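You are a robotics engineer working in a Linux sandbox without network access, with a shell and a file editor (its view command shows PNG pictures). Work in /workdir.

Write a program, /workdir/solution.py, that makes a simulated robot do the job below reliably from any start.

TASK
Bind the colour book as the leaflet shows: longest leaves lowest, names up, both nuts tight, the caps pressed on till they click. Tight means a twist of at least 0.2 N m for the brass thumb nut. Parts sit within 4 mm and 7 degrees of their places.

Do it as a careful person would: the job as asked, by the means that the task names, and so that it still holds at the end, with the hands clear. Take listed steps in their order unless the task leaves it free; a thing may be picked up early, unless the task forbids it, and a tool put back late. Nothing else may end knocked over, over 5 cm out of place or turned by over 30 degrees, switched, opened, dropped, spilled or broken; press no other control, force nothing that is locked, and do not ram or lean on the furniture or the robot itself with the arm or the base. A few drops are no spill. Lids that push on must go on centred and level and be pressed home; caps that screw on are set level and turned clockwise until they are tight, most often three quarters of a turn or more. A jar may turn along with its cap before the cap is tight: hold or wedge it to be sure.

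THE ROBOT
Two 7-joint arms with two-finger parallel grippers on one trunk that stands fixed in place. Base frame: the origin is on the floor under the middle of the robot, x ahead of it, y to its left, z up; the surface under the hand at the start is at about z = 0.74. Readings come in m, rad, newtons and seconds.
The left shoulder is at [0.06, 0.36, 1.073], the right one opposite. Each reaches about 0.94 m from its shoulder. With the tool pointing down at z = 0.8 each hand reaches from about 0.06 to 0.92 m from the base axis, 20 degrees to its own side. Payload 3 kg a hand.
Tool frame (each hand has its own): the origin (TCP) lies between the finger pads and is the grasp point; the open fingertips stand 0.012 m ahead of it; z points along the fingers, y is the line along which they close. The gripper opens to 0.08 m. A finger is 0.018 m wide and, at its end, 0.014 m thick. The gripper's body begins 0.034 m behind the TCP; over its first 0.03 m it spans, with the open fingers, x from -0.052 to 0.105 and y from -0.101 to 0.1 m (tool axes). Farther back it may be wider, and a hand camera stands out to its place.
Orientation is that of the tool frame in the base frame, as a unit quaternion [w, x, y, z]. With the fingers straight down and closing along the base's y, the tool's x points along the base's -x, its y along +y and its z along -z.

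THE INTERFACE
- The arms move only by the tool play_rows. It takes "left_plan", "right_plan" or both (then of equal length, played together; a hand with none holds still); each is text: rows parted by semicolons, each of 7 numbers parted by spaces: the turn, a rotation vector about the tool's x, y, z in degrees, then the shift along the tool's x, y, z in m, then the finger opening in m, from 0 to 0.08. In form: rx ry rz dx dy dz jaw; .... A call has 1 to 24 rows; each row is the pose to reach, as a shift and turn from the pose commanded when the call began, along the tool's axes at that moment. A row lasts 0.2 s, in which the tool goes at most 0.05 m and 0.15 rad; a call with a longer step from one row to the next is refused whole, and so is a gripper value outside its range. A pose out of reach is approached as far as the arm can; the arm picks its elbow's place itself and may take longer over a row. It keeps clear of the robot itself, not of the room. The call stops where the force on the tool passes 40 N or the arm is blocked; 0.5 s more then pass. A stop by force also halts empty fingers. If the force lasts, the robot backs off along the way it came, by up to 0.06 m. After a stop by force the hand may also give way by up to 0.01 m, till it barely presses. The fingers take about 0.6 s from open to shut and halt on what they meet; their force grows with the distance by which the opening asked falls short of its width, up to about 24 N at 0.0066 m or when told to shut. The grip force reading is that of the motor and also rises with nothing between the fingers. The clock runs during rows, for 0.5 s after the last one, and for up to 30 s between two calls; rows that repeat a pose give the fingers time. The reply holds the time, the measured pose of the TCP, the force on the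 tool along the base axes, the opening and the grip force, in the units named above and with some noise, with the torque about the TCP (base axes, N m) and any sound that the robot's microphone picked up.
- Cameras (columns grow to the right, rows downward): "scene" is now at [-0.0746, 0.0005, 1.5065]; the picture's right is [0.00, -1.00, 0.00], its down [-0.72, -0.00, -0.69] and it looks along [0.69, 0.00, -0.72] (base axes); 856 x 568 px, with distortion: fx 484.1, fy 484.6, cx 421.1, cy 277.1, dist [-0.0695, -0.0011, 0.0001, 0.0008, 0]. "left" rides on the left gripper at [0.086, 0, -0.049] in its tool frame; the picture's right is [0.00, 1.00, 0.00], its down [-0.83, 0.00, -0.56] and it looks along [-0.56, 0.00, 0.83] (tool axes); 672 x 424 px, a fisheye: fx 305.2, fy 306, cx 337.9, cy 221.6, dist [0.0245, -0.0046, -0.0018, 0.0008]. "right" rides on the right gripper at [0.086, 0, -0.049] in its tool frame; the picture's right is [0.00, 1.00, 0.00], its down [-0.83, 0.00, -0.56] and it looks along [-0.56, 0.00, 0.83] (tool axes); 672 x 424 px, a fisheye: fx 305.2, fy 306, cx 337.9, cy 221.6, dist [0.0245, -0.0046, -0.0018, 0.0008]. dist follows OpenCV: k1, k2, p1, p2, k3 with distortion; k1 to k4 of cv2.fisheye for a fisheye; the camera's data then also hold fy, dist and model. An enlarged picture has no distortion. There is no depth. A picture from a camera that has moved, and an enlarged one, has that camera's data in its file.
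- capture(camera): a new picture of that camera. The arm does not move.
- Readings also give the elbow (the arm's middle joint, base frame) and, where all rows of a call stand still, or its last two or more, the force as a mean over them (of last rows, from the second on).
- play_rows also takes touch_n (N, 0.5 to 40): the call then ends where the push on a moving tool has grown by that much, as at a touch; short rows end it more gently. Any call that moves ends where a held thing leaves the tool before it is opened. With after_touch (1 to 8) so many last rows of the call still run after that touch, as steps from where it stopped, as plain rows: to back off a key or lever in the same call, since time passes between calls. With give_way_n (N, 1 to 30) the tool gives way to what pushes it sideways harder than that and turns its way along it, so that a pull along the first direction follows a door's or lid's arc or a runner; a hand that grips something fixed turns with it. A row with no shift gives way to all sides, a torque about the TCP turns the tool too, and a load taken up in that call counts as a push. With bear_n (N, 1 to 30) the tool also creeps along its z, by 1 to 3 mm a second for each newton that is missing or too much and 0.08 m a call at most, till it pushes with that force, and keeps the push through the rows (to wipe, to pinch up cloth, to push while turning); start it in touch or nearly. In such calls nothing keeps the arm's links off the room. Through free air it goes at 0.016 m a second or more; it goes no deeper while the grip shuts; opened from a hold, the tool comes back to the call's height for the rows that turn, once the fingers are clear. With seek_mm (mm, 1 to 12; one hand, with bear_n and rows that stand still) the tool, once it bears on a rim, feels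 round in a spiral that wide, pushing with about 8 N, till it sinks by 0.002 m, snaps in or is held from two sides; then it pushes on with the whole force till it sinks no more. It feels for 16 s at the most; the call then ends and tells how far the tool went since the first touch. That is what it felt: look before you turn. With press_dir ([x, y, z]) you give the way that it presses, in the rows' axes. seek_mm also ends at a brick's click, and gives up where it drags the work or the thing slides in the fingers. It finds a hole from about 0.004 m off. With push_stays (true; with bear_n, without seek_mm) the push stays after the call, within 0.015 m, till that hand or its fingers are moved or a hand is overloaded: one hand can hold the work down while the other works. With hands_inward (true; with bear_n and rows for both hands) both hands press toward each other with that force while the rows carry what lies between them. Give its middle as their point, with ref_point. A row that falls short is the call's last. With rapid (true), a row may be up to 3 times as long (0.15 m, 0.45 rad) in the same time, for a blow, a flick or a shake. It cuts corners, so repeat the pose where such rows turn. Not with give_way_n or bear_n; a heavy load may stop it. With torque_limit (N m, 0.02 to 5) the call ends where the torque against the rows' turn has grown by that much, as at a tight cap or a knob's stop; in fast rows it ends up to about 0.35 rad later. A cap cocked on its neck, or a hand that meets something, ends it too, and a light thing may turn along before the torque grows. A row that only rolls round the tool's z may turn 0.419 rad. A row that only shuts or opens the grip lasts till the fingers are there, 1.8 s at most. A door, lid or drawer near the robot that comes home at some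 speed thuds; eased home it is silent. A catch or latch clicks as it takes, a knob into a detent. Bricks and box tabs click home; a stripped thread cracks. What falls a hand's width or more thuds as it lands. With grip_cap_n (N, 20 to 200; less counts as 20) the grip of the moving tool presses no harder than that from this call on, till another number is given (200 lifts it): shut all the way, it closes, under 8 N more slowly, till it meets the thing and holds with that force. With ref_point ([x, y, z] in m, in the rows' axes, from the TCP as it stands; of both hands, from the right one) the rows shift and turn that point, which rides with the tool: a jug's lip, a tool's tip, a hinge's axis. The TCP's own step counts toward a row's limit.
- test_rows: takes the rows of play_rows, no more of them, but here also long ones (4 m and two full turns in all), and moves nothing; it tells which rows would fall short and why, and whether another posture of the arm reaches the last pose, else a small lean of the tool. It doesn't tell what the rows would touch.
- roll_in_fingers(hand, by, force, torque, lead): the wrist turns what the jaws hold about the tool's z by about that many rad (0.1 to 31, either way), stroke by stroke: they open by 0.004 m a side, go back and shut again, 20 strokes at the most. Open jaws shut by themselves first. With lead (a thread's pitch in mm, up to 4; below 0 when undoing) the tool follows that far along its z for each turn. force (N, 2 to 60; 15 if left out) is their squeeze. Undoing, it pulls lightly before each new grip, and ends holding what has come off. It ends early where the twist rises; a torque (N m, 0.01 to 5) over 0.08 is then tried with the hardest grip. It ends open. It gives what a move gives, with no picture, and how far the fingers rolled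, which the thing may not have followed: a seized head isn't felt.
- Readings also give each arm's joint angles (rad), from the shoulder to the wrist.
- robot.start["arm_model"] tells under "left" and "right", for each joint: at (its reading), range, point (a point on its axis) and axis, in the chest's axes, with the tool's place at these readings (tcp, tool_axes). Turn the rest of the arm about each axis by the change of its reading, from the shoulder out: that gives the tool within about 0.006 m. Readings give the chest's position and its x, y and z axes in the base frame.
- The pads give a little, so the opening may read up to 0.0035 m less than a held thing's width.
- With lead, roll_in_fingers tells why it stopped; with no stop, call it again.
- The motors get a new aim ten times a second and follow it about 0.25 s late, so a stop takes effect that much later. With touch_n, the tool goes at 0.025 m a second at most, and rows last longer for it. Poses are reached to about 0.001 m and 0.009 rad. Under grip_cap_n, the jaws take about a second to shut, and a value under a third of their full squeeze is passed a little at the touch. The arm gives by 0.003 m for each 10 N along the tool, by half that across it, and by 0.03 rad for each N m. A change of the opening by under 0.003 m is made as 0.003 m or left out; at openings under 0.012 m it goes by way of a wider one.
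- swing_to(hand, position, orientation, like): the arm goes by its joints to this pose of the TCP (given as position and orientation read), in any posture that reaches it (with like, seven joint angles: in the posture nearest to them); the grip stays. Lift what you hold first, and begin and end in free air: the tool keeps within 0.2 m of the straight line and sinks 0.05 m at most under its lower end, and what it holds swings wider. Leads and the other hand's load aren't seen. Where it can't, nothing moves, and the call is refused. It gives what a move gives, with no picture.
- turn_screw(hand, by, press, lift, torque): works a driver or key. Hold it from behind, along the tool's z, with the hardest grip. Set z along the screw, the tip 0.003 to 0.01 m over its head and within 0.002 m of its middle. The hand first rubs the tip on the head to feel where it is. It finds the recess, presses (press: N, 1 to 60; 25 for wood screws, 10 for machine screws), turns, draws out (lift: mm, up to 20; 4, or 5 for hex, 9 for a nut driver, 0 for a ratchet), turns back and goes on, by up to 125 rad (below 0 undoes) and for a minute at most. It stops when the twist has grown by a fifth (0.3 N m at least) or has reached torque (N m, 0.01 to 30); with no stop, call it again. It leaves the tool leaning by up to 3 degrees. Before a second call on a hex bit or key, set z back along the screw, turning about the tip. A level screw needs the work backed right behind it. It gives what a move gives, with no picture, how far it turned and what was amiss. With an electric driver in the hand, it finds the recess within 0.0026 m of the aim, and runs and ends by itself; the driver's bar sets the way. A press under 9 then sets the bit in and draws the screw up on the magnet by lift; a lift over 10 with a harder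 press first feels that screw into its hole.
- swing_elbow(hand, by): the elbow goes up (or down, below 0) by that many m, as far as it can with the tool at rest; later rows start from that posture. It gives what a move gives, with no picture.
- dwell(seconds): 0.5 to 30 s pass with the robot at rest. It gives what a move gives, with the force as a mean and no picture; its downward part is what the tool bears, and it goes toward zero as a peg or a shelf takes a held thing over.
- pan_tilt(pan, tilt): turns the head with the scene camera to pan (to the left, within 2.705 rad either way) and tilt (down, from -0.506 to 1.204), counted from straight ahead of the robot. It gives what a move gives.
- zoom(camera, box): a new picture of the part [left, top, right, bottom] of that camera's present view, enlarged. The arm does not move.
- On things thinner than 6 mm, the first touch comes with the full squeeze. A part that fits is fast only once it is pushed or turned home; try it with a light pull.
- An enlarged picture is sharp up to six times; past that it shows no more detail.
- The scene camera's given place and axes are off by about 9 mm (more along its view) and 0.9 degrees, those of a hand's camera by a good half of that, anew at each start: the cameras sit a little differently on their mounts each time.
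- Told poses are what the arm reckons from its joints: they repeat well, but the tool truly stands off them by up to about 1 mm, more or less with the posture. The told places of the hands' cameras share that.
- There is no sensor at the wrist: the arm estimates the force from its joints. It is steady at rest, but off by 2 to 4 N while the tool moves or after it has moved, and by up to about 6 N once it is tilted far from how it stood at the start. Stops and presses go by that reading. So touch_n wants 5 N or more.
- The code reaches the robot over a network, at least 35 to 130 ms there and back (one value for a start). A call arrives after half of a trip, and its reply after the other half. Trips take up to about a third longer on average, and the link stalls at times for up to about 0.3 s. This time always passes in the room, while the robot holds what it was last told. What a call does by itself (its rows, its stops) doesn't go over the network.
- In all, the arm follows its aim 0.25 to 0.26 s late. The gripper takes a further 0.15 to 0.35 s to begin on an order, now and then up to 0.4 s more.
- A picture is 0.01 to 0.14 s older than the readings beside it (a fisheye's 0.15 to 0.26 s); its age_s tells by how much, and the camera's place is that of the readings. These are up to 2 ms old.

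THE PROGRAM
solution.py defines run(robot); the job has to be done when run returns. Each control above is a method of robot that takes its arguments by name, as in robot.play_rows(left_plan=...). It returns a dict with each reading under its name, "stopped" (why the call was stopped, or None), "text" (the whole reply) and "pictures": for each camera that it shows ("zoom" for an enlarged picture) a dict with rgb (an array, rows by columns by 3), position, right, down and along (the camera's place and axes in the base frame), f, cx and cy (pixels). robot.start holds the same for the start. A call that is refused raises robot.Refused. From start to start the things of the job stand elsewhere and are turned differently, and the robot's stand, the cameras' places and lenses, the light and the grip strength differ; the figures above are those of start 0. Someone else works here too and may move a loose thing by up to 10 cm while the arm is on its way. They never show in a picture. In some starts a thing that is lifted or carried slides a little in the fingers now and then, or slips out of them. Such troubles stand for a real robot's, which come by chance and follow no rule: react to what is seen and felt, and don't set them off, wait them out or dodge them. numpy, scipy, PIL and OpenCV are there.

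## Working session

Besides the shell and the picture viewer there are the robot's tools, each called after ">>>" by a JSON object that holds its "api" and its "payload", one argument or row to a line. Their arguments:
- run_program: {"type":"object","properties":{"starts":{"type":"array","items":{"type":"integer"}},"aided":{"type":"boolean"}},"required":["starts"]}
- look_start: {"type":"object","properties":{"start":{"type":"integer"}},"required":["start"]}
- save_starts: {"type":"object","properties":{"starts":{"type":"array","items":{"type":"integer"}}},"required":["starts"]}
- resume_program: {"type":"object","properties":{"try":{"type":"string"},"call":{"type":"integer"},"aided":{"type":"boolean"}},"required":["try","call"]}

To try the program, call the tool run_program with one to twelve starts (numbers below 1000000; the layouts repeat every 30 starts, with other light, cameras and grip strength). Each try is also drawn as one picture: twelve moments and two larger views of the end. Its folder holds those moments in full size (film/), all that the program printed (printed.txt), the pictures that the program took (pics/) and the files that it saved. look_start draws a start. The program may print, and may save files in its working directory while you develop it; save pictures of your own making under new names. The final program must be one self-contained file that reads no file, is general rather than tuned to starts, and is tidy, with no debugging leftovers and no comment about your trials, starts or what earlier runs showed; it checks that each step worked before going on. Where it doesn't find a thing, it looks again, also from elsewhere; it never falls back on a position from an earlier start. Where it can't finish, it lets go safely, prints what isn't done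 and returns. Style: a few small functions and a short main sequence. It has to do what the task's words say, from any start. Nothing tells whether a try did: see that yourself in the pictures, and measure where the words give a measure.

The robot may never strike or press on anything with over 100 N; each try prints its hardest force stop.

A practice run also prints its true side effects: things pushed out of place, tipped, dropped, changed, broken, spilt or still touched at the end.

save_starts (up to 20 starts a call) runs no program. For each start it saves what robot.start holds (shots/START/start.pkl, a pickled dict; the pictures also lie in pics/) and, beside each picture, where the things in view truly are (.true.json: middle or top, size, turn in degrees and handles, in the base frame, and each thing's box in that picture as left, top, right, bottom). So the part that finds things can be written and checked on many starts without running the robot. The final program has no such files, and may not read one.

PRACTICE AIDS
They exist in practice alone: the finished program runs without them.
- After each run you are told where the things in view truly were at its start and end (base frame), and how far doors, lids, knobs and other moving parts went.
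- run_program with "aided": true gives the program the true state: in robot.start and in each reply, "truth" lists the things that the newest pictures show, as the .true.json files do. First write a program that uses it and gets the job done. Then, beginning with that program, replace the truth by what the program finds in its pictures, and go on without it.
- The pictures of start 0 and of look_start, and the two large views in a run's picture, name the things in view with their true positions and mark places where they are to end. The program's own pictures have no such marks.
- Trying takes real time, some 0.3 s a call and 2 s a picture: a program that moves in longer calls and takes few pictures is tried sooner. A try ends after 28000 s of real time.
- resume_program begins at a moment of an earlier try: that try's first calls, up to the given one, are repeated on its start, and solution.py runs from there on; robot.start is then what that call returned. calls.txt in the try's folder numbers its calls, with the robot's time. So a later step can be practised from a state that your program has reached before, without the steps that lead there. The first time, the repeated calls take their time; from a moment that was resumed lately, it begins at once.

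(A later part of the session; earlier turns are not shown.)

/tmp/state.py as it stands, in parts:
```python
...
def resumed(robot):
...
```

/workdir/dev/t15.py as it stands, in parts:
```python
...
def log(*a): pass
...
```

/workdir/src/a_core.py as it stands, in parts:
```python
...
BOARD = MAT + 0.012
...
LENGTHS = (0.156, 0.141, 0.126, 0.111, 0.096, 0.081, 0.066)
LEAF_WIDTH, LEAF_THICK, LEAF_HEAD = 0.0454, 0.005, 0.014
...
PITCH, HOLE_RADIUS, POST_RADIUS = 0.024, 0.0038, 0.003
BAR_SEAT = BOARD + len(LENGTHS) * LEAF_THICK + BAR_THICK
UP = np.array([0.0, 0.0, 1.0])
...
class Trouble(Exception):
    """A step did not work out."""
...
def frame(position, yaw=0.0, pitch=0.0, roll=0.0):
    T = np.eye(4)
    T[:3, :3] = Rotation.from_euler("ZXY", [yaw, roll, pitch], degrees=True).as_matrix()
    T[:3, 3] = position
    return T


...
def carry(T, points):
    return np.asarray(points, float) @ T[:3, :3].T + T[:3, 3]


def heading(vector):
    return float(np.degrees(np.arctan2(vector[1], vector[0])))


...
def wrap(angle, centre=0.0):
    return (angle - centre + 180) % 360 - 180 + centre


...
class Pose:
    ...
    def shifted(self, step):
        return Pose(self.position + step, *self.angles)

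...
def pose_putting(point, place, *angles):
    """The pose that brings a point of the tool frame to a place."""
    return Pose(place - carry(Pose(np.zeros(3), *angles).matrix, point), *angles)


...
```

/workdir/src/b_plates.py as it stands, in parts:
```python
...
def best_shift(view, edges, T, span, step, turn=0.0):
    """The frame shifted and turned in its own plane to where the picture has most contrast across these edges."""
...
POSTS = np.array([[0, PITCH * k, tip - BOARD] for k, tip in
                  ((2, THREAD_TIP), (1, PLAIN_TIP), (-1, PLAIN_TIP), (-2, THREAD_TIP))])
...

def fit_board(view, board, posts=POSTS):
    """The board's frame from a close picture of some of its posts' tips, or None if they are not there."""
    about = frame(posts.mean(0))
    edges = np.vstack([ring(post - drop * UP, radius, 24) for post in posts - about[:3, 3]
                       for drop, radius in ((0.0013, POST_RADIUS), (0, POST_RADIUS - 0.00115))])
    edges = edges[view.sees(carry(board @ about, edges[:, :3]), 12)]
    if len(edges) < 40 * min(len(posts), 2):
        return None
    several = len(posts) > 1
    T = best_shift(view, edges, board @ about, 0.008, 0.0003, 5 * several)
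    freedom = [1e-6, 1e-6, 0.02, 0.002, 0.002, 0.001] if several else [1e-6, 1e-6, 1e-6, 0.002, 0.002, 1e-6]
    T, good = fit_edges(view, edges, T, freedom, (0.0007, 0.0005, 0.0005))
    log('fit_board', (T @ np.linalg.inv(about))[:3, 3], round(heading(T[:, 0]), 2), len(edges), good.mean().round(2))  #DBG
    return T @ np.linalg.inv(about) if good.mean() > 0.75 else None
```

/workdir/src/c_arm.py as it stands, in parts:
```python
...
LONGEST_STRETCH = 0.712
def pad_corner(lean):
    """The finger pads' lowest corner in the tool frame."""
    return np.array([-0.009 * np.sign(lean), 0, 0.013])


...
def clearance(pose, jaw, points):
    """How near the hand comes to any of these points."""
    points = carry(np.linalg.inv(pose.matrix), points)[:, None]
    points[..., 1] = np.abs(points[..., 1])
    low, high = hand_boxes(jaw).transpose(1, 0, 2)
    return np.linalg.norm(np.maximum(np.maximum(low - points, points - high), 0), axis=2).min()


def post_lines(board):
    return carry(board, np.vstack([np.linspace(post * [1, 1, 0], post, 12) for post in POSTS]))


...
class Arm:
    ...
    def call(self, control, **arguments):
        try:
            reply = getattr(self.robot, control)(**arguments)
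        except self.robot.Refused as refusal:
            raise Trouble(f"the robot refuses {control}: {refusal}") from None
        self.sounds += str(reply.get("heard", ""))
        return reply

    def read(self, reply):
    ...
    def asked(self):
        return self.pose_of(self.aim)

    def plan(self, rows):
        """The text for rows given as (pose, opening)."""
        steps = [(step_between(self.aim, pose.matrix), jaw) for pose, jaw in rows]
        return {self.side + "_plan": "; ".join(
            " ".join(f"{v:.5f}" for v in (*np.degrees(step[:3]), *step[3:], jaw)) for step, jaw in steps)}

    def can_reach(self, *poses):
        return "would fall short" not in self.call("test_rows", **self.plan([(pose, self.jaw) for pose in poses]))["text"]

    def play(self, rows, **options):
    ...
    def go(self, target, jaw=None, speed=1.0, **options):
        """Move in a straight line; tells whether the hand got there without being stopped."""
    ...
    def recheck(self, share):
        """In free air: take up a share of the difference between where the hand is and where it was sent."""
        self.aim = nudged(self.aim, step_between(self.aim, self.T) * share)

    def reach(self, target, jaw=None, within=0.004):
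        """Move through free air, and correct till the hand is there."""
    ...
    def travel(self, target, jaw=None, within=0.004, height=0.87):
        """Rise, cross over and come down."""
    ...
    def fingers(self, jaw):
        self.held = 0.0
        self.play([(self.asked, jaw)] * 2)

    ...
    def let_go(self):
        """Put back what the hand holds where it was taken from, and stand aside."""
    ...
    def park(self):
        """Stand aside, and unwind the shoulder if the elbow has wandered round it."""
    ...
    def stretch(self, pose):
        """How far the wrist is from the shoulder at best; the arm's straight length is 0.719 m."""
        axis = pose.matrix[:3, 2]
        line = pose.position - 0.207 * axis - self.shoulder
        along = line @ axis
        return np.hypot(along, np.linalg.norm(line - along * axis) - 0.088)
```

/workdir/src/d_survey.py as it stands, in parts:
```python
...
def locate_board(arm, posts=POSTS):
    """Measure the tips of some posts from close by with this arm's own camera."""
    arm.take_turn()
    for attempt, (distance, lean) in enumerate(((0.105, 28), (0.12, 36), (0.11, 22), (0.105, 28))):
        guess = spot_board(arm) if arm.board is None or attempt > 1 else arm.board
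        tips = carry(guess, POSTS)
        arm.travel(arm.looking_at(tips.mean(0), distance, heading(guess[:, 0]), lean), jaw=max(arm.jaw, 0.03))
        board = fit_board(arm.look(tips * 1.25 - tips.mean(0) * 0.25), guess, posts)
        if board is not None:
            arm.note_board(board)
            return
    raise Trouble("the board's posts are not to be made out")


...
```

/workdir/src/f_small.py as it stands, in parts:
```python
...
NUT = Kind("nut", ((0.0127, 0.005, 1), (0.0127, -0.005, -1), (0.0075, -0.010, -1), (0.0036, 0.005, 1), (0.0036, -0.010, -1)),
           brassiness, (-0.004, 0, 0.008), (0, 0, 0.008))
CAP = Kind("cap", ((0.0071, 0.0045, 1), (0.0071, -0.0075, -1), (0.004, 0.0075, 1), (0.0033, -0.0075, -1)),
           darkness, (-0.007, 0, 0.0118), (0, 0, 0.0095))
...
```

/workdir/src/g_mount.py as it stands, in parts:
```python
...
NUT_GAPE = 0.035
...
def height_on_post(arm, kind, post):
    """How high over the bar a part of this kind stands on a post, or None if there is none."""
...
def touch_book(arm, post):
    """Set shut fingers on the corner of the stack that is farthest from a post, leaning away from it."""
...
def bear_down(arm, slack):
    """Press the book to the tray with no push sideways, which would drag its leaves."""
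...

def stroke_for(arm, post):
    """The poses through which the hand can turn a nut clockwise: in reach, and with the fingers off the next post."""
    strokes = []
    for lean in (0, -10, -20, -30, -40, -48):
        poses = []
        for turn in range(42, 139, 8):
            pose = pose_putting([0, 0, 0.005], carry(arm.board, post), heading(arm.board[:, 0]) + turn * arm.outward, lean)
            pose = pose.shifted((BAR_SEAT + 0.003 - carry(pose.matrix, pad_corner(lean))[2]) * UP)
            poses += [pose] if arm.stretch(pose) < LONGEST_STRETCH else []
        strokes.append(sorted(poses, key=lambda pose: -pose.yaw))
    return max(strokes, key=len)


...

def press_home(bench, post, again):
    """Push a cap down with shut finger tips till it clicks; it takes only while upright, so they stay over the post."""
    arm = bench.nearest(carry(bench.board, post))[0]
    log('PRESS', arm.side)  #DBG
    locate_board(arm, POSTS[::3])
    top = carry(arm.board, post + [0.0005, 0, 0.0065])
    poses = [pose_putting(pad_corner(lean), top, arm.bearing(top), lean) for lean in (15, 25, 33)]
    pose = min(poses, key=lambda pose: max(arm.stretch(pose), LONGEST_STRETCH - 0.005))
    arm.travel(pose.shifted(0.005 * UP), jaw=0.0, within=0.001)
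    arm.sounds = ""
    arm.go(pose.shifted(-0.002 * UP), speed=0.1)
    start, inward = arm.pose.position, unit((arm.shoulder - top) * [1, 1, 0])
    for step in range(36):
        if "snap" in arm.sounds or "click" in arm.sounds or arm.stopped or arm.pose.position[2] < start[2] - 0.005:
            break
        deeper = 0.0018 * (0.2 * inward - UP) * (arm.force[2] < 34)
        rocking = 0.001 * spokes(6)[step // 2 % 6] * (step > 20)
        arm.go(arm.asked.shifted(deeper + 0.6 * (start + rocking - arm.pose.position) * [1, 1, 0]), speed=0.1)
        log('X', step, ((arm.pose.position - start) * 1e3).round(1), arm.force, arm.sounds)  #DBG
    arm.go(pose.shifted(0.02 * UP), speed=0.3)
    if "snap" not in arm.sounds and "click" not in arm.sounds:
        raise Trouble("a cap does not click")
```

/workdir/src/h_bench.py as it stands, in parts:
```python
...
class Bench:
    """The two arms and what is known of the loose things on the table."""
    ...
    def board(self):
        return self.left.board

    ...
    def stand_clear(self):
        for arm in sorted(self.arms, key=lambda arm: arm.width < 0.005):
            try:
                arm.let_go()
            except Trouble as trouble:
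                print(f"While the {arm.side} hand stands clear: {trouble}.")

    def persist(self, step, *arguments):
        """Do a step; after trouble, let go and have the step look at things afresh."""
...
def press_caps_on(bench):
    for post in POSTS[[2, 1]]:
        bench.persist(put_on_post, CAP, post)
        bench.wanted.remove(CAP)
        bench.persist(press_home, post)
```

```bash
cd /workdir; cat > dev/m20.py <<'P'


def run(robot):
    bench = resumed(robot)
    post = POSTS[3]
    locate_board(bench.right, POSTS[1:3])
    def pose_at(arm, turn, lean):
        pose = pose_putting([0, 0, 0.008], carry(arm.board, post), turn * arm.outward, lean)
        return pose.shifted((BAR_SEAT + 0.004 - carry(pose.matrix, pad_corner(lean))[2]) * UP)
    for arm, variants in ((bench.right, ((0, -15), (0, -25), (-25, -25), (20, -25))), (bench.left, ((0, -15), (35, -25), (60, -25)))):
        h = arm.partner
        for dyaw, hl in variants:
            arm.park(); h.park()
            spot = carry(arm.board, [LEAF_HEAD - LENGTHS[0] + 0.001, (1.5 * PITCH + 0.02) * h.outward, LEAF_THICK])
            yaw = wrap(heading(spot - carry(arm.board, post)) + dyaw, 140 * h.outward)
            h.travel(pose_putting(pad_corner(hl), spot + 0.006 * UP, yaw, hl), jaw=0.0)
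            try:
                arm.travel(pose_at(arm, 118, -38).shifted(0.04 * UP), jaw=NUT_GAPE)
            except Trouble as t:
                log('T', t); continue
            for lean in (-25, -30, -35, -40, -45):
                out = []
                for turns in (range(118, 171, 4), range(118, 77, -4)):
                    text = arm.call("test_rows", **arm.plan([(pose_at(arm, t, lean), NUT_GAPE) for t in turns]))["text"]
                    out.append(text[:330].replace('\n', ' '))
                log('R', arm.side, round(yaw), hl, lean, *['\n      R ' + o for o in out])
    bench.stand_clear()
P
tools/res.sh 015_start2 dev/m20.py
```

```text
(no output)
```

>>> {"api": "resume_program", "payload": {
  "try": "047_start2",
  "call": 702
}}

```text
start 2: the program ran to its end; ended at 1326 s after 133 calls; force stops 0; side effects: none; picture: runs/048_start2/film.png
truly, at the start (base frame, m): clay shade leaf middle [0.846, 0.422, 0.759], turned -90.0 degrees; sage shade leaf middle [0.703, 0.422, 0.759], turned -90.0 degrees; pine shade leaf middle [0.831, 0.348, 0.759], turned -90.0 degrees; mist shade leaf middle [0.688, 0.348, 0.759], turned -90.0 degrees; peach shade leaf middle [0.869, 0.274, 0.759], turned -90.0 degrees; brick shade leaf middle [0.726, 0.274, 0.759], turned -90.0 degrees; moss shade leaf middle [0.854, 0.2, 0.759], turned -90.0 degrees; amber shade leaf middle [0.711, 0.2, 0.759], turned -90.0 degrees; willow shade leaf middle [0.868, -0.06, 0.759], turned -90.0 degrees; ivy shade leaf middle [0.725, -0.06, 0.759], turned -90.0 degrees; rust shade leaf middle [0.831, -0.134, 0.759], turned -90.0 degrees; shell shade leaf middle [0.688, -0.134, 0.759], turned -90.0 degrees; fern shade leaf middle [0.846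, -0.208, 0.759], turned -90.0 degrees; apricot shade leaf middle [0.703, -0.208, 0.759], turned -90.0 degrees; clamp bar middle [0.638, 0.07, 0.76], turned -90.0 degrees; brass thumb nut middle [0.86, -0.339, 0.751], turned 54.0 degrees
truly, at the end (base frame, m): clay shade leaf middle [0.784, 0.034, 0.773], turned -90.0 degrees; sage shade leaf middle [0.799, 0.105, 0.783], turned -90.0 degrees; pine shade leaf middle [0.77, 0.106, 0.763], turned -90.0 degrees; mist shade leaf middle [0.814, 0.105, 0.793], turned -90.0 degrees; peach shade leaf middle [0.806, 0.034, 0.788], turned -90.0 degrees; brick shade leaf middle [0.776, 0.033, 0.768], turned -90.0 degrees; moss shade leaf middle [0.792, 0.105, 0.778], turned -90.0 degrees; amber shade leaf middle [0.791, 0.034, 0.778], turned -90.0 degrees; willow shade leaf middle [0.807, 0.105, 0.788], turned -90.0 degrees; ivy shade leaf middle [0.777, 0.105, 0.768], turned -90.0 degrees; rust shade leaf middle [0.768, 0.034, 0.763], turned -90.0 degrees; shell shade leaf middle [0.813, 0.034, 0.793], turned -89.0 degrees; fern shade leaf middle [0.785, 0.105, 0.773], turned -90.0 degrees; apricot shade leaf middle [0.799, 0.033, 0.783], turned -90.0 degrees; clamp bar middle [0.833, 0.07, 0.799], turned -90.0 degrees; brass thumb nut middle [0.833, 0.118, 0.81], turned -159.0 degrees
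```

```bash
cd /workdir; grep -E "^T |^R |      R " runs/048_start2/log.txt | head -8 | cut -c1-340; echo; grep -E "^T |^R |      R " runs/048_start2/log.txt | python3 -c "
import sys,re
for l in sys.stdin:
    if l.startswith('R ') or l.startswith('T '): print('\n'+l.strip(),end=' | ')
    else: print(re.sub(r'(?i)test_rows:?|nothing moved','',l.strip()[2:])[:75],end=' | ')
" | cut -c1-200
```

```text
R right 143 -15 -25 
      R every row is in reach 
      R right hand would fall short: row 4, 5, 6, 7, 8, 9, 10, 11 (row 4: the arm is stretched; short by 0.001 m and 0.052 rad; no clear posture reaches the last pose from here)
R right 143 -15 -30 
      R every row is in reach 
      R right hand would fall short: row 6, 7, 8, 9, 10, 11 (row 6: the arm is stretched; short by 0.002 m and 0.07 rad; no clear posture reaches the last pose from here)
R right 143 -15 -35 
      R every row is in reach 


R right 143 -15 -25 | every row is in reach | right hand would fall short: row 4, 5, 6, 7, 8, 9, 10, 11 (row 4: the arm i | 
R right 143 -15 -30 | every row is in reach | right hand would fall short: row 6, 7, 8, 9, 10, 11 (row 6: the arm is stre | 
R right 143 -15 -35 | every row is in reach | right hand would fall short: row 7, 8, 9, 10, 11 (row 7: the arm is stretch | 
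R right 143 -15 -40 | every row is in reach | right hand would fall short: row 8, 9, 10, 11 (row 8: the arm is stretched; | 
R right 143 -15 -45 | every row is in reach | right hand would fall short: row 8, 9, 10, 11 (row 8: the arm is stretched; | 
R right 143 -25 -25 | every row is in reach | right hand would fall short: row 4, 5, 6, 7, 8, 9, 10, 11 (row 4: the arm i | 
R right 143 -25 -30 | every row is in reach | right hand would fall short: row 6, 7, 8, 9, 10, 11 (row 6: the arm is stre | 
R right 143 -25 -35 | every row is in reach | right hand would fall short: row 7, 8, 9, 10, 11 (row 7: the arm is stretch | 
R right 143 -25 -40 | every row is in reach | right hand would fall short: row 8, 9, 10, 11 (row 8: the arm is stretched; | 
R right 143 -25 -45 | every row is in reach | right hand would fall short: row 8, 9, 10, 11 (row 8: the arm is stretched; | 
R right 118 -25 -25 | every row is in reach | right hand would fall short: row 4, 5, 6, 7, 8, 9, 10, 11 (row 4: the arm i | 
R right 118 -25 -30 | every row is in reach | right hand would fall short: row 6, 7, 8, 9, 10, 11 (row 6: the arm is stre | 
R right 118 -25 -35 | every row is in reach | right hand would fall short: row 7, 8, 9, 10, 11 (row 7: the arm is stretch | 
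R right 118 -25 -40 | every row is in reach | right hand would fall short: row 7, 8, 9, 10, 11 (row 7: the arm is stretch | 
R right 118 -25 -45 | every row is in reach | right hand would fall short: row 8, 9, 10, 11 (row 8: the arm is stretched; | 
R right 163 -25 -25 | every row is in reach | right hand would fall short: row 4, 5, 6, 7, 8, 9, 10, 11 (row 4: the arm i | 
R right 163 -25 -30 | every row is in reach | right hand would fall short: row 6, 7, 8, 9, 10, 11 (row 6: the arm is stre | 
R right 163 -25 -35 | every row is in reach | right hand would fall short: row 7, 8, 9, 10, 11 (row 7: the arm is stretch | 
R right 163 -25 -40 | every row is in reach | right hand would fall short: row 8, 9, 10, 11 (row 8: the arm is stretched; | 
R right 163 -25 -45 | every row is in reach | right hand would fall short: row 8, 9, 10, 11 (row 8: the arm is stretched; | 
R left -177 -15 -25 | left hand would fall short: row 1, 2, 3, 4, 5, 6, 7, 8, 9, 10, 11, 12, 13,  | left hand would fall short: row 1, 2, 3, 4, 5, 6, 7, 8, 9, 10, 11 (row 1: t | 
R left -177 -15 -30 | left hand would fall short: row 1, 2, 3, 4, 5, 6, 7, 8, 9, 10, 11, 12, 13,  | left hand would fall short: row 1, 2, 3, 4, 5, 6, 7, 9, 10, 11 (row 1: the  | 
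R left -177 -15 -35 | left hand would fall short: row 1, 2, 3, 4, 5, 6, 7, 8, 9, 10, 11, 12, 13,  | left hand would fall short: row 1, 2, 3, 4, 9, 10, 11 (row 1: the arm would | 
R left -177 -15 -40 | left hand would fall short: row 1, 2, 3, 4, 5, 6, 7, 8, 9, 10, 11, 12, 13,  | left hand would fall short: row 1, 2, 9, 10, 11 (row 1: the arm would meet  | 
R left -177 -15 -45 | left hand would fall short: row 1, 2, 3, 4, 5, 6, 7, 8, 9, 10, 11, 12, 13,  | left hand would fall short: row 1, 9, 10, 11 (row 1: the arm would meet the | 
R left -142 -25 -25 | left hand would fall short: row 10, 11, 12, 13, 14 (row 10: the arm would m | left hand would fall short: row 8, 9, 10, 11 (row 8: the arm is stretched;  | 
R left -142 -25 -30 | left hand would fall short: row 9, 10, 11, 12, 13, 14 (row 9: the arm would | left hand would fall short: row 9, 10, 11 (row 9: the arm is stretched; sho | 
R left -142 -25 -35 | left hand would fall short: row 9, 10, 11, 12, 13, 14 (row 9: the arm would | left hand would fall short: row 9, 10, 11 (row 9: the arm is stretched; sho | 
R left -142 -25 -40 | left hand would fall short: row 9, 10, 11, 12, 13, 14 (row 9: the arm would | left hand would fall short: row 9, 10, 11 (row 9: the arm is stretched; sho | 
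R left -142 -25 -45 | every row is in reach | left hand would fall short: row 10, 11 (row 10: the arm is stretched; short | 
R left -117 -25 -25 | left hand would fall short: row 11, 12, 13, 14 (row 11: the arm would meet  | left hand would fall short: row 8, 9, 10, 11 (row 8: the arm is stretched;  | 
R left -117 -25 -30 | left hand would fall short: row 13, 14 (row 13: the arm would meet the othe | left hand would fall short: row 9, 10, 11 (row 9: the arm is stretched; sho | 
R left -117 -25 -35 | every row is in reach | left hand would fall short: row 9, 10, 11 (row 9: the arm is stretched; sho | 
R left -117 -25 -40 | every row is in reach | left hand would fall short: row 9, 10, 11 (row 9: the arm is stretched; sho | 
R left -117 -25 -45 | every row is in reach | left hand would fall short: row 10, 11 (row 10: the arm is stretched; short | 
```

```bash
cd /workdir; awk '/TIGHTEN left/{f=1} /TIGHTEN right/{f=0} f' runs/047_start2/log.txt | grep "^X" | awk '{printf "%s:%s/%s ", $2,$3*1e4,$4} END{print ""}' | fold -w 200 | tail -12; echo; awk '/TIGHTEN right/{f++} f==1' runs/047_start2/log.txt | grep "^X" | awk '{printf "%s:%s/%s ", $2,$3*1e4,$4} END{print ""}' | fold -w 200 | tail -12; echo; grep "^X" runs/039_start4/log.txt | awk '{printf "%s:%s/%s ", $2,$3*1e4,$4} END{print ""}' | fold -w 200 | tail -22
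```

```text
16:246/0.2 32:246/0.14 48:246/0.17 16:246/0.24 32:246/0.17 48:246/0.15 16:246/0.17 32:246/0.07 48:246/0.08 16:246/0.18 32:246/0.19 48:246/0.22 16:246/0.13 32:246/0.25 48:246/0.21 16:246/0.2 32:246/0.2
3 48:246/0.16 16:246/0.28 32:246/0.19 48:246/0.09 16:246/0.29 32:246/0.25 48:246/0.14 16:246/0.08 32:246/0.07 48:246/0.18 16:246/0.22 32:246/0.24 48:246/0.11 16:246/0.15 32:246/0.13 48:246/0.12 16:246
/0.26 32:246/0.27 48:246/0.15 16:246/0.13 32:246/0.11 48:246/0.15 16:246/0.06 32:246/0.06 48:246/-0.03 16:246/0.08 32:246/0.03 48:246/0.12 16:246/0.17 32:246/0.14 48:246/0.19 16:246/0.08 32:246/0.25 4
8:246/0.02 16:246/0.18 32:246/0.23 48:246/0.22 16:246/0.27 32:246/0.21 48:246/0.17 16:246/0.25 32:246/0.16 48:246/0.18 16:246/0.22 32:246/0.2 48:246/0.1 16:246/0.21 32:246/0.21 48:246/0.04 16:246/0.17
 32:246/0.09 48:246/0.25 16:246/0.15 32:246/0.28 48:246/0.25 16:246/0.22 32:246/0.15 48:246/0.15 16:246/0.3 32:246/0.23 48:246/0.23 16:246/0.21 32:246/0.11 48:246/0.21 16:246/0.21 32:246/0.06 48:246/0
.11 16:246/0.11 32:246/0.21 48:246/0.07 16:246/0.17 32:246/0.19 48:246/0.17 16:246/0.18 32:246/0.24 48:246/0.16 16:246/0.21 32:246/0.15 48:246/0.1 16:246/0.14 32:246/0.18 48:246/0.18 16:246/0.2 32:246
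/0.23 48:246/0.14 16:246/0.1 32:246/0.17 48:246/0.25 16:246/0.16 32:246/0.16 48:246/0.14 16:246/0.13 32:246/0.05 48:246/0.14 16:246/0.28 32:246/0.23 48:246/0.17 16:246/0.02 32:246/0.05 48:246/0.08 16:
246/0.07 32:246/0.11 48:246/0.03 16:246/0.17 32:246/0.15 48:246/0.08 16:246/0.04 32:246/0.16 48:246/0.05 16:246/0.2 32:246/0.07 48:246/0.09 16:246/0.02 32:246/0.11 48:246/0.06 16:246/0.17 32:246/0.11 
48:246/0.17 16:246/0.25 32:246/0.23 48:246/0.12 16:246/0.1 32:246/0.23 48:246/0.0 16:246/0.11 32:246/0.14 48:246/0.21 16:246/0.39 32:246/0.51 48:246/0.61 16:257/0.57 

16:246/-0.12 32:246/-0.03 48:246/0.24 16:246/-0.06 32:246/-0.14 48:246/0.31 16:251/-0.2 32:251/0.1 48:251/0.01 16:251/-0.25 32:251/-0.15 48:251/0.02 16:251/-0.09 32:251/-0.05 48:248/0.57 16:251/-0.19 
32:251/0.03 48:251/0.06 16:251/-0.05 32:251/0.05 48:251/0.25 16:251/-0.01 32:251/0.07 48:251/0.28 16:251/-0.06 32:251/0.11 48:248/0.46 16:251/0.06 32:251/0.12 48:248/0.49 16:251/-0.07 32:251/-0.2 48:2
48/0.36 16:251/-0.13 32:251/0.1 48:248/0.38 16:251/-0.35 32:251/-0.17 48:248/0.39 16:251/-0.15 32:251/0.09 48:251/0.74 16:248/-0.16 32:248/0.08 48:248/0.27 16:251/-0.17 32:251/0.11 48:248/0.41 16:251/
-0.09 32:251/-0.01 48:248/0.17 16:248/-0.1 32:248/0.0 48:248/0.01 16:251/-0.04 32:251/0.16 48:248/0.37 16:246/-0.03 32:246/-0.02 48:246/0.1 16:248/-0.19 32:248/-0.11 48:248/0.45 16:248/0.02 32:248/-0.
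07 48:248/0.11 16:248/-0.07 32:248/0.05 48:248/0.4 16:248/-0.24 32:246/0.01 48:246/-0.02 16:248/-0.18 32:248/0.07 48:248/0.03 16:246/-0.06 32:246/-0.03 48:246/-0.17 16:248/0.15 32:248/-0.17 48:248/0.0
4 16:248/-0.17 32:248/0.08 48:248/0.53 16:246/0.19 32:248/0.05 48:248/0.37 16:246/-0.21 32:246/0.06 48:248/0.45 16:246/-0.1 32:246/0.0 48:248/0.47 16:248/-0.19 32:248/0.12 48:248/0.32 16:246/-0.06 32:
246/-0.05 48:246/0.34 16:246/-0.21 32:246/-0.13 48:246/-0.04 16:257/0.05 

16:265/0.01 32:265/0.18 48:265/0.11 16:262/0.17 32:262/0.23 48:262/0.32 16:262/0.14 32:262/-0.06 48:262/0.1 16:259/0.17 32:259/0.16 48:259/0.12 16:254/0.15 32:251/0.16 48:246/0.09 16:246/0.21 32:246/0
.15 48:246/0.19 16:246/0.21 32:246/0.18 48:246/0.29 16:246/0.07 32:246/0.2 48:246/0.28 16:246/0.09 32:246/0.13 48:246/0.07 16:246/0.16 32:246/0.07 48:246/0.08 16:246/0.08 32:246/0.2 48:246/0.0 16:246/
0.09 32:246/0.0 48:246/0.1 16:246/0.18 32:246/0.13 48:246/0.23 16:246/0.08 32:246/0.23 48:246/0.21 16:246/0.22 32:246/0.12 48:246/0.27 16:246/0.17 32:246/0.28 48:246/0.26 16:246/0.26 32:246/0.13 48:24
6/0.24 16:246/0.18 32:246/0.17 48:246/0.2 16:246/0.28 32:246/0.23 48:246/0.06 16:246/0.28 32:246/0.18 48:246/0.22 16:246/0.26 32:246/0.17 48:246/0.14 16:246/0.33 32:246/0.26 48:246/0.14 16:246/0.23 32
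:246/0.31 48:246/0.09 16:246/0.2 32:246/0.26 48:246/0.19 16:246/0.21 32:246/0.02 48:246/0.01 16:246/0.2 32:246/0.22 48:246/0.15 16:246/-0.05 32:246/0.31 48:246/0.06 16:246/0.01 32:246/0.3 48:246/0.07 
16:246/0.1 32:246/0.19 48:246/0.13 16:246/0.07 32:246/0.22 48:246/0.1 16:246/0.19 32:246/0.11 48:246/0.25 16:246/0.17 32:246/0.25 48:246/0.28 16:246/0.36 32:246/0.14 48:246/0.19 16:246/0.16 32:246/0.3
4 48:246/0.21 16:246/0.15 32:246/0.08 48:246/0.16 16:246/-0.05 32:246/0.24 48:246/0.12 16:246/0.26 32:246/0.34 48:246/0.39 16:246/0.2 32:246/0.18 48:246/0.3 16:246/0.06 32:246/0.26 48:246/0.09 16:246/
0.17 32:246/0.28 48:246/0.35 16:246/0.15 32:246/0.17 48:246/0.18 16:246/0.15 32:246/0.19 48:246/0.08 16:243/0.25 32:243/0.26 48:243/0.0 16:246/0.23 32:246/0.08 48:246/0.07 16:246/0.04 32:246/0.2 48:24
6/0.04 16:246/0.12 32:246/0.16 48:246/0.17 16:246/0.1 32:246/0.19 48:246/0.26 16:246/0.34 32:246/0.36 48:246/0.53 16:246/0.55 32:254/0.41 16:267/0.15 32:267/0.09 48:267/0.09 64:267/0.08 80:267/0.05 96
:267/0.06 16:270/-0.03 32:270/0.03 48:270/0.05 64:270/0.13 80:270/0.05 96:270/-0.06 16:262/0.14 32:262/0.12 48:262/0.1 64:262/-0.01 80:262/0.2 96:262/0.15 16:259/0.01 32:259/0.02 48:259/0.04 64:259/-0
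.05 80:259/0.07 96:259/0.01 16:254/0.19 32:254/-0.03 48:254/0.03 64:254/0.17 80:254/0.05 96:254/0.06 16:246/0.01 32:246/0.13 48:246/0.14 64:246/0.1 80:246/0.14 96:246/0.0 16:246/0.05 32:246/0.27 48:24
6/0.12 64:246/0.19 80:246/0.13 96:246/0.09 16:246/0.06 32:246/0.06 48:246/-0.04 64:246/0.0 80:246/0.01 96:246/-0.03 16:246/0.12 32:246/0.16 48:246/0.03 64:246/0.06 80:246/0.2 96:246/0.05 16:246/0.01 3
2:246/0.05 48:246/0.07 64:246/-0.01 80:246/0.05 96:246/0.16 16:246/0.2 32:246/0.28 48:246/0.05 64:246/0.22 80:246/0.03 96:246/0.03 16:246/0.0 32:246/0.16 48:246/0.1 64:246/0.01 80:246/0.11 96:246/0.16
 16:246/0.11 32:246/0.12 48:246/0.03 64:246/0.03 80:246/0.13 96:246/0.02 16:246/0.03 32:246/0.04 48:246/0.1 64:246/0.16 80:246/-0.05 96:246/0.07 16:246/-0.03 32:246/0.0 48:246/0.1 64:246/0.11 80:246/0
.1 96:246/0.19 16:246/0.03 32:246/0.07 48:246/-0.17 64:246/0.13 80:246/0.1 96:246/0.05 16:246/0.02 32:246/0.02 48:246/0.0 64:246/0.06 80:246/0.16 96:246/0.08 16:246/-0.02 32:246/0.07 48:246/0.0 64:246
/0.21 80:246/-0.06 96:246/-0.01 16:246/0.09 32:246/0.0 48:246/0.04 64:246/0.14 80:246/0.07 96:246/-0.07 16:246/0.1 32:246/0.22 48:246/0.09 64:246/0.15 80:246/0.09 96:246/-0.02 16:246/0.16 32:246/0.21 
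48:246/0.1 64:246/0.18 80:246/0.08 96:246/0.11 16:246/0.2 32:246/0.09 48:246/-0.01 64:246/0.1 80:246/0.16 96:246/0.0 16:246/0.03 32:246/0.16 48:246/0.01 64:246/0.1 80:246/0.06 96:246/0.04 16:246/0.12 
32:246/0.16 48:246/0.12 64:246/0.13 80:246/0.37 96:246/0.49 16:251/0.42 32:265/0.3 
```

```bash
cd /workdir; python3 - <<'P'
import re
s=open('src/g_mount.py').read()
a=s.index('def stroke_for'); b=s.index('def press_home')
new='''def strokes_for(arm, post):
    """Ways to turn a nut clockwise, as poses 8 degrees apart, the best first: in reach and off the next post.

    They span one or two of the nut's eight lobes, so that each new grip finds it as the last one did."""
    plain_posts = post_lines(arm.board, POSTS[1:3])

    def pose_at(turn, lean):
        pose = pose_putting(NUT.turn_point, carry(arm.board, post), heading(arm.board[:, 0]) + turn * arm.outward, lean)
        return pose.shifted((BAR_SEAT + 0.004 - carry(pose.matrix, pad_corner(lean))[2]) * UP)

    ways = [(96, 138, 0), *itertools.product([48], range(138, 163, 4), (0, -10, -20, -25, -30, -35, -40, -45))]
    ranked = []
    for span, most, lean in ways:
        poses = [pose_at(turn, lean) for turn in range(most - span, most + 1, 8)][::-arm.outward]
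        amiss = max(max(0, arm.stretch(pose) - LONGEST_STRETCH, 0.0048 - clearance(pose, NUT_GAPE, plain_posts))
                    for pose in poses)
        ranked.append((20000 * amiss + most - lean - span, poses))
    return [poses for _, poses in sorted(ranked, key=lambda way: way[0])]


def turn_nut(arm, stroke):
    """Swing back, grip the nut and turn it bit by bit; tells whether it is so tight that the pads ride up its lobes."""
    back = [pose for pose in stroke[::-1] if pose.yaw > arm.asked.yaw]
    arm.play([(pose, NUT_GAPE) for pose in [arm.asked] + back])
    arm.recheck(0.4)
    arm.play([(stroke[0], NUT_GAPE), (stroke[0], 0.0)])
    least = arm.width
    log('X', 0, arm.width, arm.moment[2], ((arm.pose.position - arm.asked.position) * 1e3).round(1), arm.partner.force)  #DBG
    for k in range(1, len(stroke), 2):
        arm.play([(pose, 0.0) for pose in stroke[k:k + 2]])
        least = min(least, arm.width)
        log('X', k * 8 + 8, arm.width, arm.moment[2], ((arm.pose.position - arm.asked.position) * 1e3).round(1), arm.partner.force)  #DBG
        if arm.stopped or arm.width < 2 * NUT.radius - 0.004:
            raise Trouble("a nut does not turn as it should")
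        if arm.width > least + 0.0006:
            return True
    return False


def screw_down(arm, post):
    """Turn a nut stroke by stroke till it is tight; gives the number of turns."""
    strokes = strokes_for(arm, post)
    arm.travel(strokes[0][3].shifted(0.03 * UP), jaw=NUT_GAPE)
    stroke = next((stroke for stroke in strokes[:8] if arm.can_reach(*stroke[3::-1], *stroke)), strokes[0])
    log('stroke', stroke[0].angles, stroke[-1].angles, len(stroke))  #DBG
    arm.reach(stroke[3].shifted(0.025 * UP), within=0.0015)
    if not arm.go(stroke[3], speed=0.2, touch_n=8):
        raise Trouble("the fingers do not get round a nut")
    for turns in np.arange(0, 9, (stroke[0].yaw - stroke[-1].yaw) / 360):
        bear_down(arm.partner, 7)
        if turn_nut(arm, stroke):
            log('turns', turns)  #DBG
            return turns
    raise Trouble("a nut turns on and on")


def tighten(bench, post, again):
    """Screw a nut down while the other hand holds the book; one that stops too soon is tried once more."""
    arm = bench.left if post[1] > 0 else bench.right
    log('TIGHTEN', arm.side)  #DBG
    locate_board(arm, POSTS[1:3])
    touch_book(arm.partner, post)
    bear_down(arm.partner, 2.5)
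    turns = screw_down(arm, post)
    arm.fingers(NUT_GAPE)
    arm.park()
    arm.partner.let_go()
    locate_board(arm, POSTS[1:3])
    height = height_on_post(arm, NUT, post)
    if height is None or height > 0.003 or (turns < 5.3 and not again):
        raise Trouble("a nut does not seem to be down on the bar")


'''
open('src/g_mount.py','w').write(s[:a]+new+s[b:])
s=open('src/c_arm.py').read()
s=s.replace('''def post_lines(board):
    return carry(board, np.vstack([np.linspace(post * [1, 1, 0], post, 12) for post in POSTS]))''','''def post_lines(board, posts=POSTS):
    return carry(board, np.vstack([np.linspace(post * [1, 1, 0], post, 24) for post in posts]))''')
open('src/c_arm.py','w').write(s)
s=open('src/b_plates.py').read()
s=s.replace("def fit_board(view, board, posts=POSTS):","def fit_board(view, board, posts=POSTS, doubt=0.008):")
s=s.replace("T = best_shift(view, edges, board @ about, 0.008, 0.0003, 5 * several)","T = best_shift(view, edges, board @ about, doubt, 0.0003, 600 * doubt * several)")
open('src/b_plates.py','w').write(s)
s=open('src/d_survey.py').read()
s=s.replace("guess, posts)\n        if board is not None","guess, posts, 0.024 if attempt else 0.008)\n        if board is not None")
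open('src/d_survey.py','w').write(s)
P
cat > dev/t20.py <<'P'
exec(open('/workdir/dev/load.py').read())
class R: pass
r=R(); r.start=pickle.load(open(glob.glob('/workdir/shots/*/start.pkl')[0],'rb'))
b=Bench(r)
for bx in (0.783,0.833):
  for by in (-0.08,-0.03,0.02,0.07,0.12):
    for arm,k in ((b.left,0),(b.right,3)):
        arm.board=frame([bx,by,BOARD]); s=strokes_for(arm,POSTS[k])[0]
        print(bx,by,arm.side,'%.3f'%np.linalg.norm((carry(arm.board,POSTS[k])-arm.shoulder)[:2]),s[0].angles,s[-1].yaw,'%.4f %.4f'%(max(map(arm.stretch,s)),min(clearance(p,NUT_GAPE,post_lines(arm.board,POSTS[1:3])) for p in s)), 'cam z %.3f'%carry(s[0].matrix,[0.102,0,-0.039])[2])
P
python3 dev/t20.py; grep "on post" runs/04[07]*/log.txt runs/039*/log.txt
```

```text
0.783 -0.08 left 0.822 [138. -20.   0.] 90.0 0.7062 0.0063 cam z 0.824
0.783 -0.08 right 0.759 [-42.   0.   0.] -138.0 0.6729 0.0071 cam z 0.859
0.783 -0.03 left 0.800 [138.   0.   0.] 42.0 0.7133 0.0071 cam z 0.859
0.783 -0.03 right 0.776 [-42.   0.   0.] -138.0 0.6896 0.0071 cam z 0.859
0.783 0.02 left 0.780 [138.   0.   0.] 42.0 0.6933 0.0071 cam z 0.859
0.783 0.02 right 0.796 [-42.   0.   0.] -138.0 0.7091 0.0071 cam z 0.859
0.783 0.07 left 0.762 [138.   0.   0.] 42.0 0.6760 0.0071 cam z 0.859
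0.783 0.07 right 0.818 [-90. -20.   0.] -138.0 0.7021 0.0063 cam z 0.824
0.783 0.12 left 0.748 [138.   0.   0.] 42.0 0.6617 0.0071 cam z 0.859
0.783 0.12 right 0.842 [-90. -30.   0.] -138.0 0.7117 0.0064 cam z 0.805
0.833 -0.08 left 0.867 [150. -45.   0.] 102.0 0.7096 0.0055 cam z 0.778
0.833 -0.08 right 0.807 [-90. -10.   0.] -138.0 0.7111 0.0065 cam z 0.842
0.833 -0.03 left 0.845 [142. -40.   0.] 94.0 0.7120 0.0066 cam z 0.787
0.833 -0.03 right 0.823 [-94. -20.   0.] -142.0 0.7113 0.0050 cam z 0.824
0.833 0.02 left 0.826 [142. -25.   0.] 94.0 0.7093 0.0049 cam z 0.814
0.833 0.02 right 0.841 [-94. -40.   0.] -142.0 0.7093 0.0066 cam z 0.787
0.833 0.07 left 0.810 [142. -10.   0.] 94.0 0.7113 0.0052 cam z 0.842
0.833 0.07 right 0.862 [-102.  -40.    0.] -150.0 0.7103 0.0046 cam z 0.787
0.833 0.12 left 0.796 [138.   0.   0.] 42.0 0.7100 0.0071 cam z 0.859
0.833 0.12 right 0.886 [-110.  -45.    0.] -158.0 0.7127 0.0033 cam z 0.778
runs/040_start4/log.txt:   on post [-0.0185  0.3575  5.622 ]
runs/040_start4/log.txt:   on post [ 0.005  -0.3087  6.3658]
runs/047_start2/log.txt:   on post [-0.0025 -0.0662  7.5212]
runs/047_start2/log.txt:   on post [-0.0041 -0.2911  5.8691]
runs/047_start2/log.txt:   on post [-0.0214 -0.6859 -0.4727]
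runs/039_start4/log.txt:   on post [0.0083 0.002  6.1895]
runs/039_start4/log.txt:   on post [ 0.2085  0.0501 -0.546 ]
runs/039_start4/log.txt:   on post [-0.8694 -0.0226  7.095 ]
runs/039_start4/log.txt:   on post [-0.8602 -0.2699  0.4291]
```

```bash
cd /workdir; sed -i 's/ranked.append((20000 \* amiss/ranked.append((60000 * amiss/; s/height > 0.003 or (turns/height > 0.002 or (turns/' src/g_mount.py; cat > dev/m21.py <<'P'


def run(robot):
    bench = resumed(robot)
    bench.wanted = [CAP, CAP]
    try:
        bench.persist(tighten, POSTS[3])
        press_caps_on(bench)
    except Trouble as t:
        print('FAILED', t)
    bench.stand_clear()
P
tools/res.sh 015_start2 dev/m21.py
```

```text
(no output)
```

>>> {"api": "resume_program", "payload": {
  "try": "047_start2",
  "call": 702
}}

```text
start 2: the program ran to its end; ended at 1870 s after 417 calls; force stops 0; side effects: none; picture: runs/049_start2/film.png
truly, at the start (base frame, m): clay shade leaf middle [0.846, 0.422, 0.759], turned -90.0 degrees; sage shade leaf middle [0.703, 0.422, 0.759], turned -90.0 degrees; pine shade leaf middle [0.831, 0.348, 0.759], turned -90.0 degrees; mist shade leaf middle [0.688, 0.348, 0.759], turned -90.0 degrees; peach shade leaf middle [0.869, 0.274, 0.759], turned -90.0 degrees; brick shade leaf middle [0.726, 0.274, 0.759], turned -90.0 degrees; moss shade leaf middle [0.854, 0.2, 0.759], turned -90.0 degrees; amber shade leaf middle [0.711, 0.2, 0.759], turned -90.0 degrees; willow shade leaf middle [0.868, -0.06, 0.759], turned -90.0 degrees; ivy shade leaf middle [0.725, -0.06, 0.759], turned -90.0 degrees; rust shade leaf middle [0.831, -0.134, 0.759], turned -90.0 degrees; shell shade leaf middle [0.688, -0.134, 0.759], turned -90.0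 degrees; fern shade leaf middle [0.846, -0.208, 0.759], turned -90.0 degrees; apricot shade leaf middle [0.703, -0.208, 0.759], turned -90.0 degrees; clamp bar middle [0.638, 0.07, 0.76], turned -90.0 degrees; brass thumb nut middle [0.86, -0.339, 0.751], turned 54.0 degrees
truly, at the end (base frame, m): clay shade leaf middle [0.772, 0.013, 0.773], turned -102.0 degrees; sage shade leaf middle [0.8, 0.08, 0.783], turned -101.0 degrees; pine shade leaf middle [0.771, 0.085, 0.763], turned -101.0 degrees; mist shade leaf middle [0.815, 0.077, 0.793], turned -100.0 degrees; peach shade leaf middle [0.794, 0.008, 0.788], turned -101.0 degrees; brick shade leaf middle [0.764, 0.014, 0.768], turned -101.0 degrees; moss shade leaf middle [0.793, 0.081, 0.778], turned -100.0 degrees; amber shade leaf middle [0.779, 0.011, 0.778], turned -101.0 degrees; willow shade leaf middle [0.807, 0.078, 0.788], turned -100.0 degrees; ivy shade leaf middle [0.778, 0.084, 0.768], turned -100.0 degrees; rust shade leaf middle [0.757, 0.016, 0.763], turned -101.0 degrees; shell shade leaf middle [0.801, 0.007, 0.793], turned -101.0 degrees; fern shade leaf middle [0.785, 0.082, 0.773], turned -101.0 degrees; apricot shade leaf middle [0.786, 0.009, 0.783], turned -101.0 degrees; clamp bar middle [0.826, 0.039, 0.799], turned -101.0 degrees; brass thumb nut middle [0.836, 0.086, 0.81], turned -162.0 degrees
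Trouble: a nut does not seem to be down on the bar.
```

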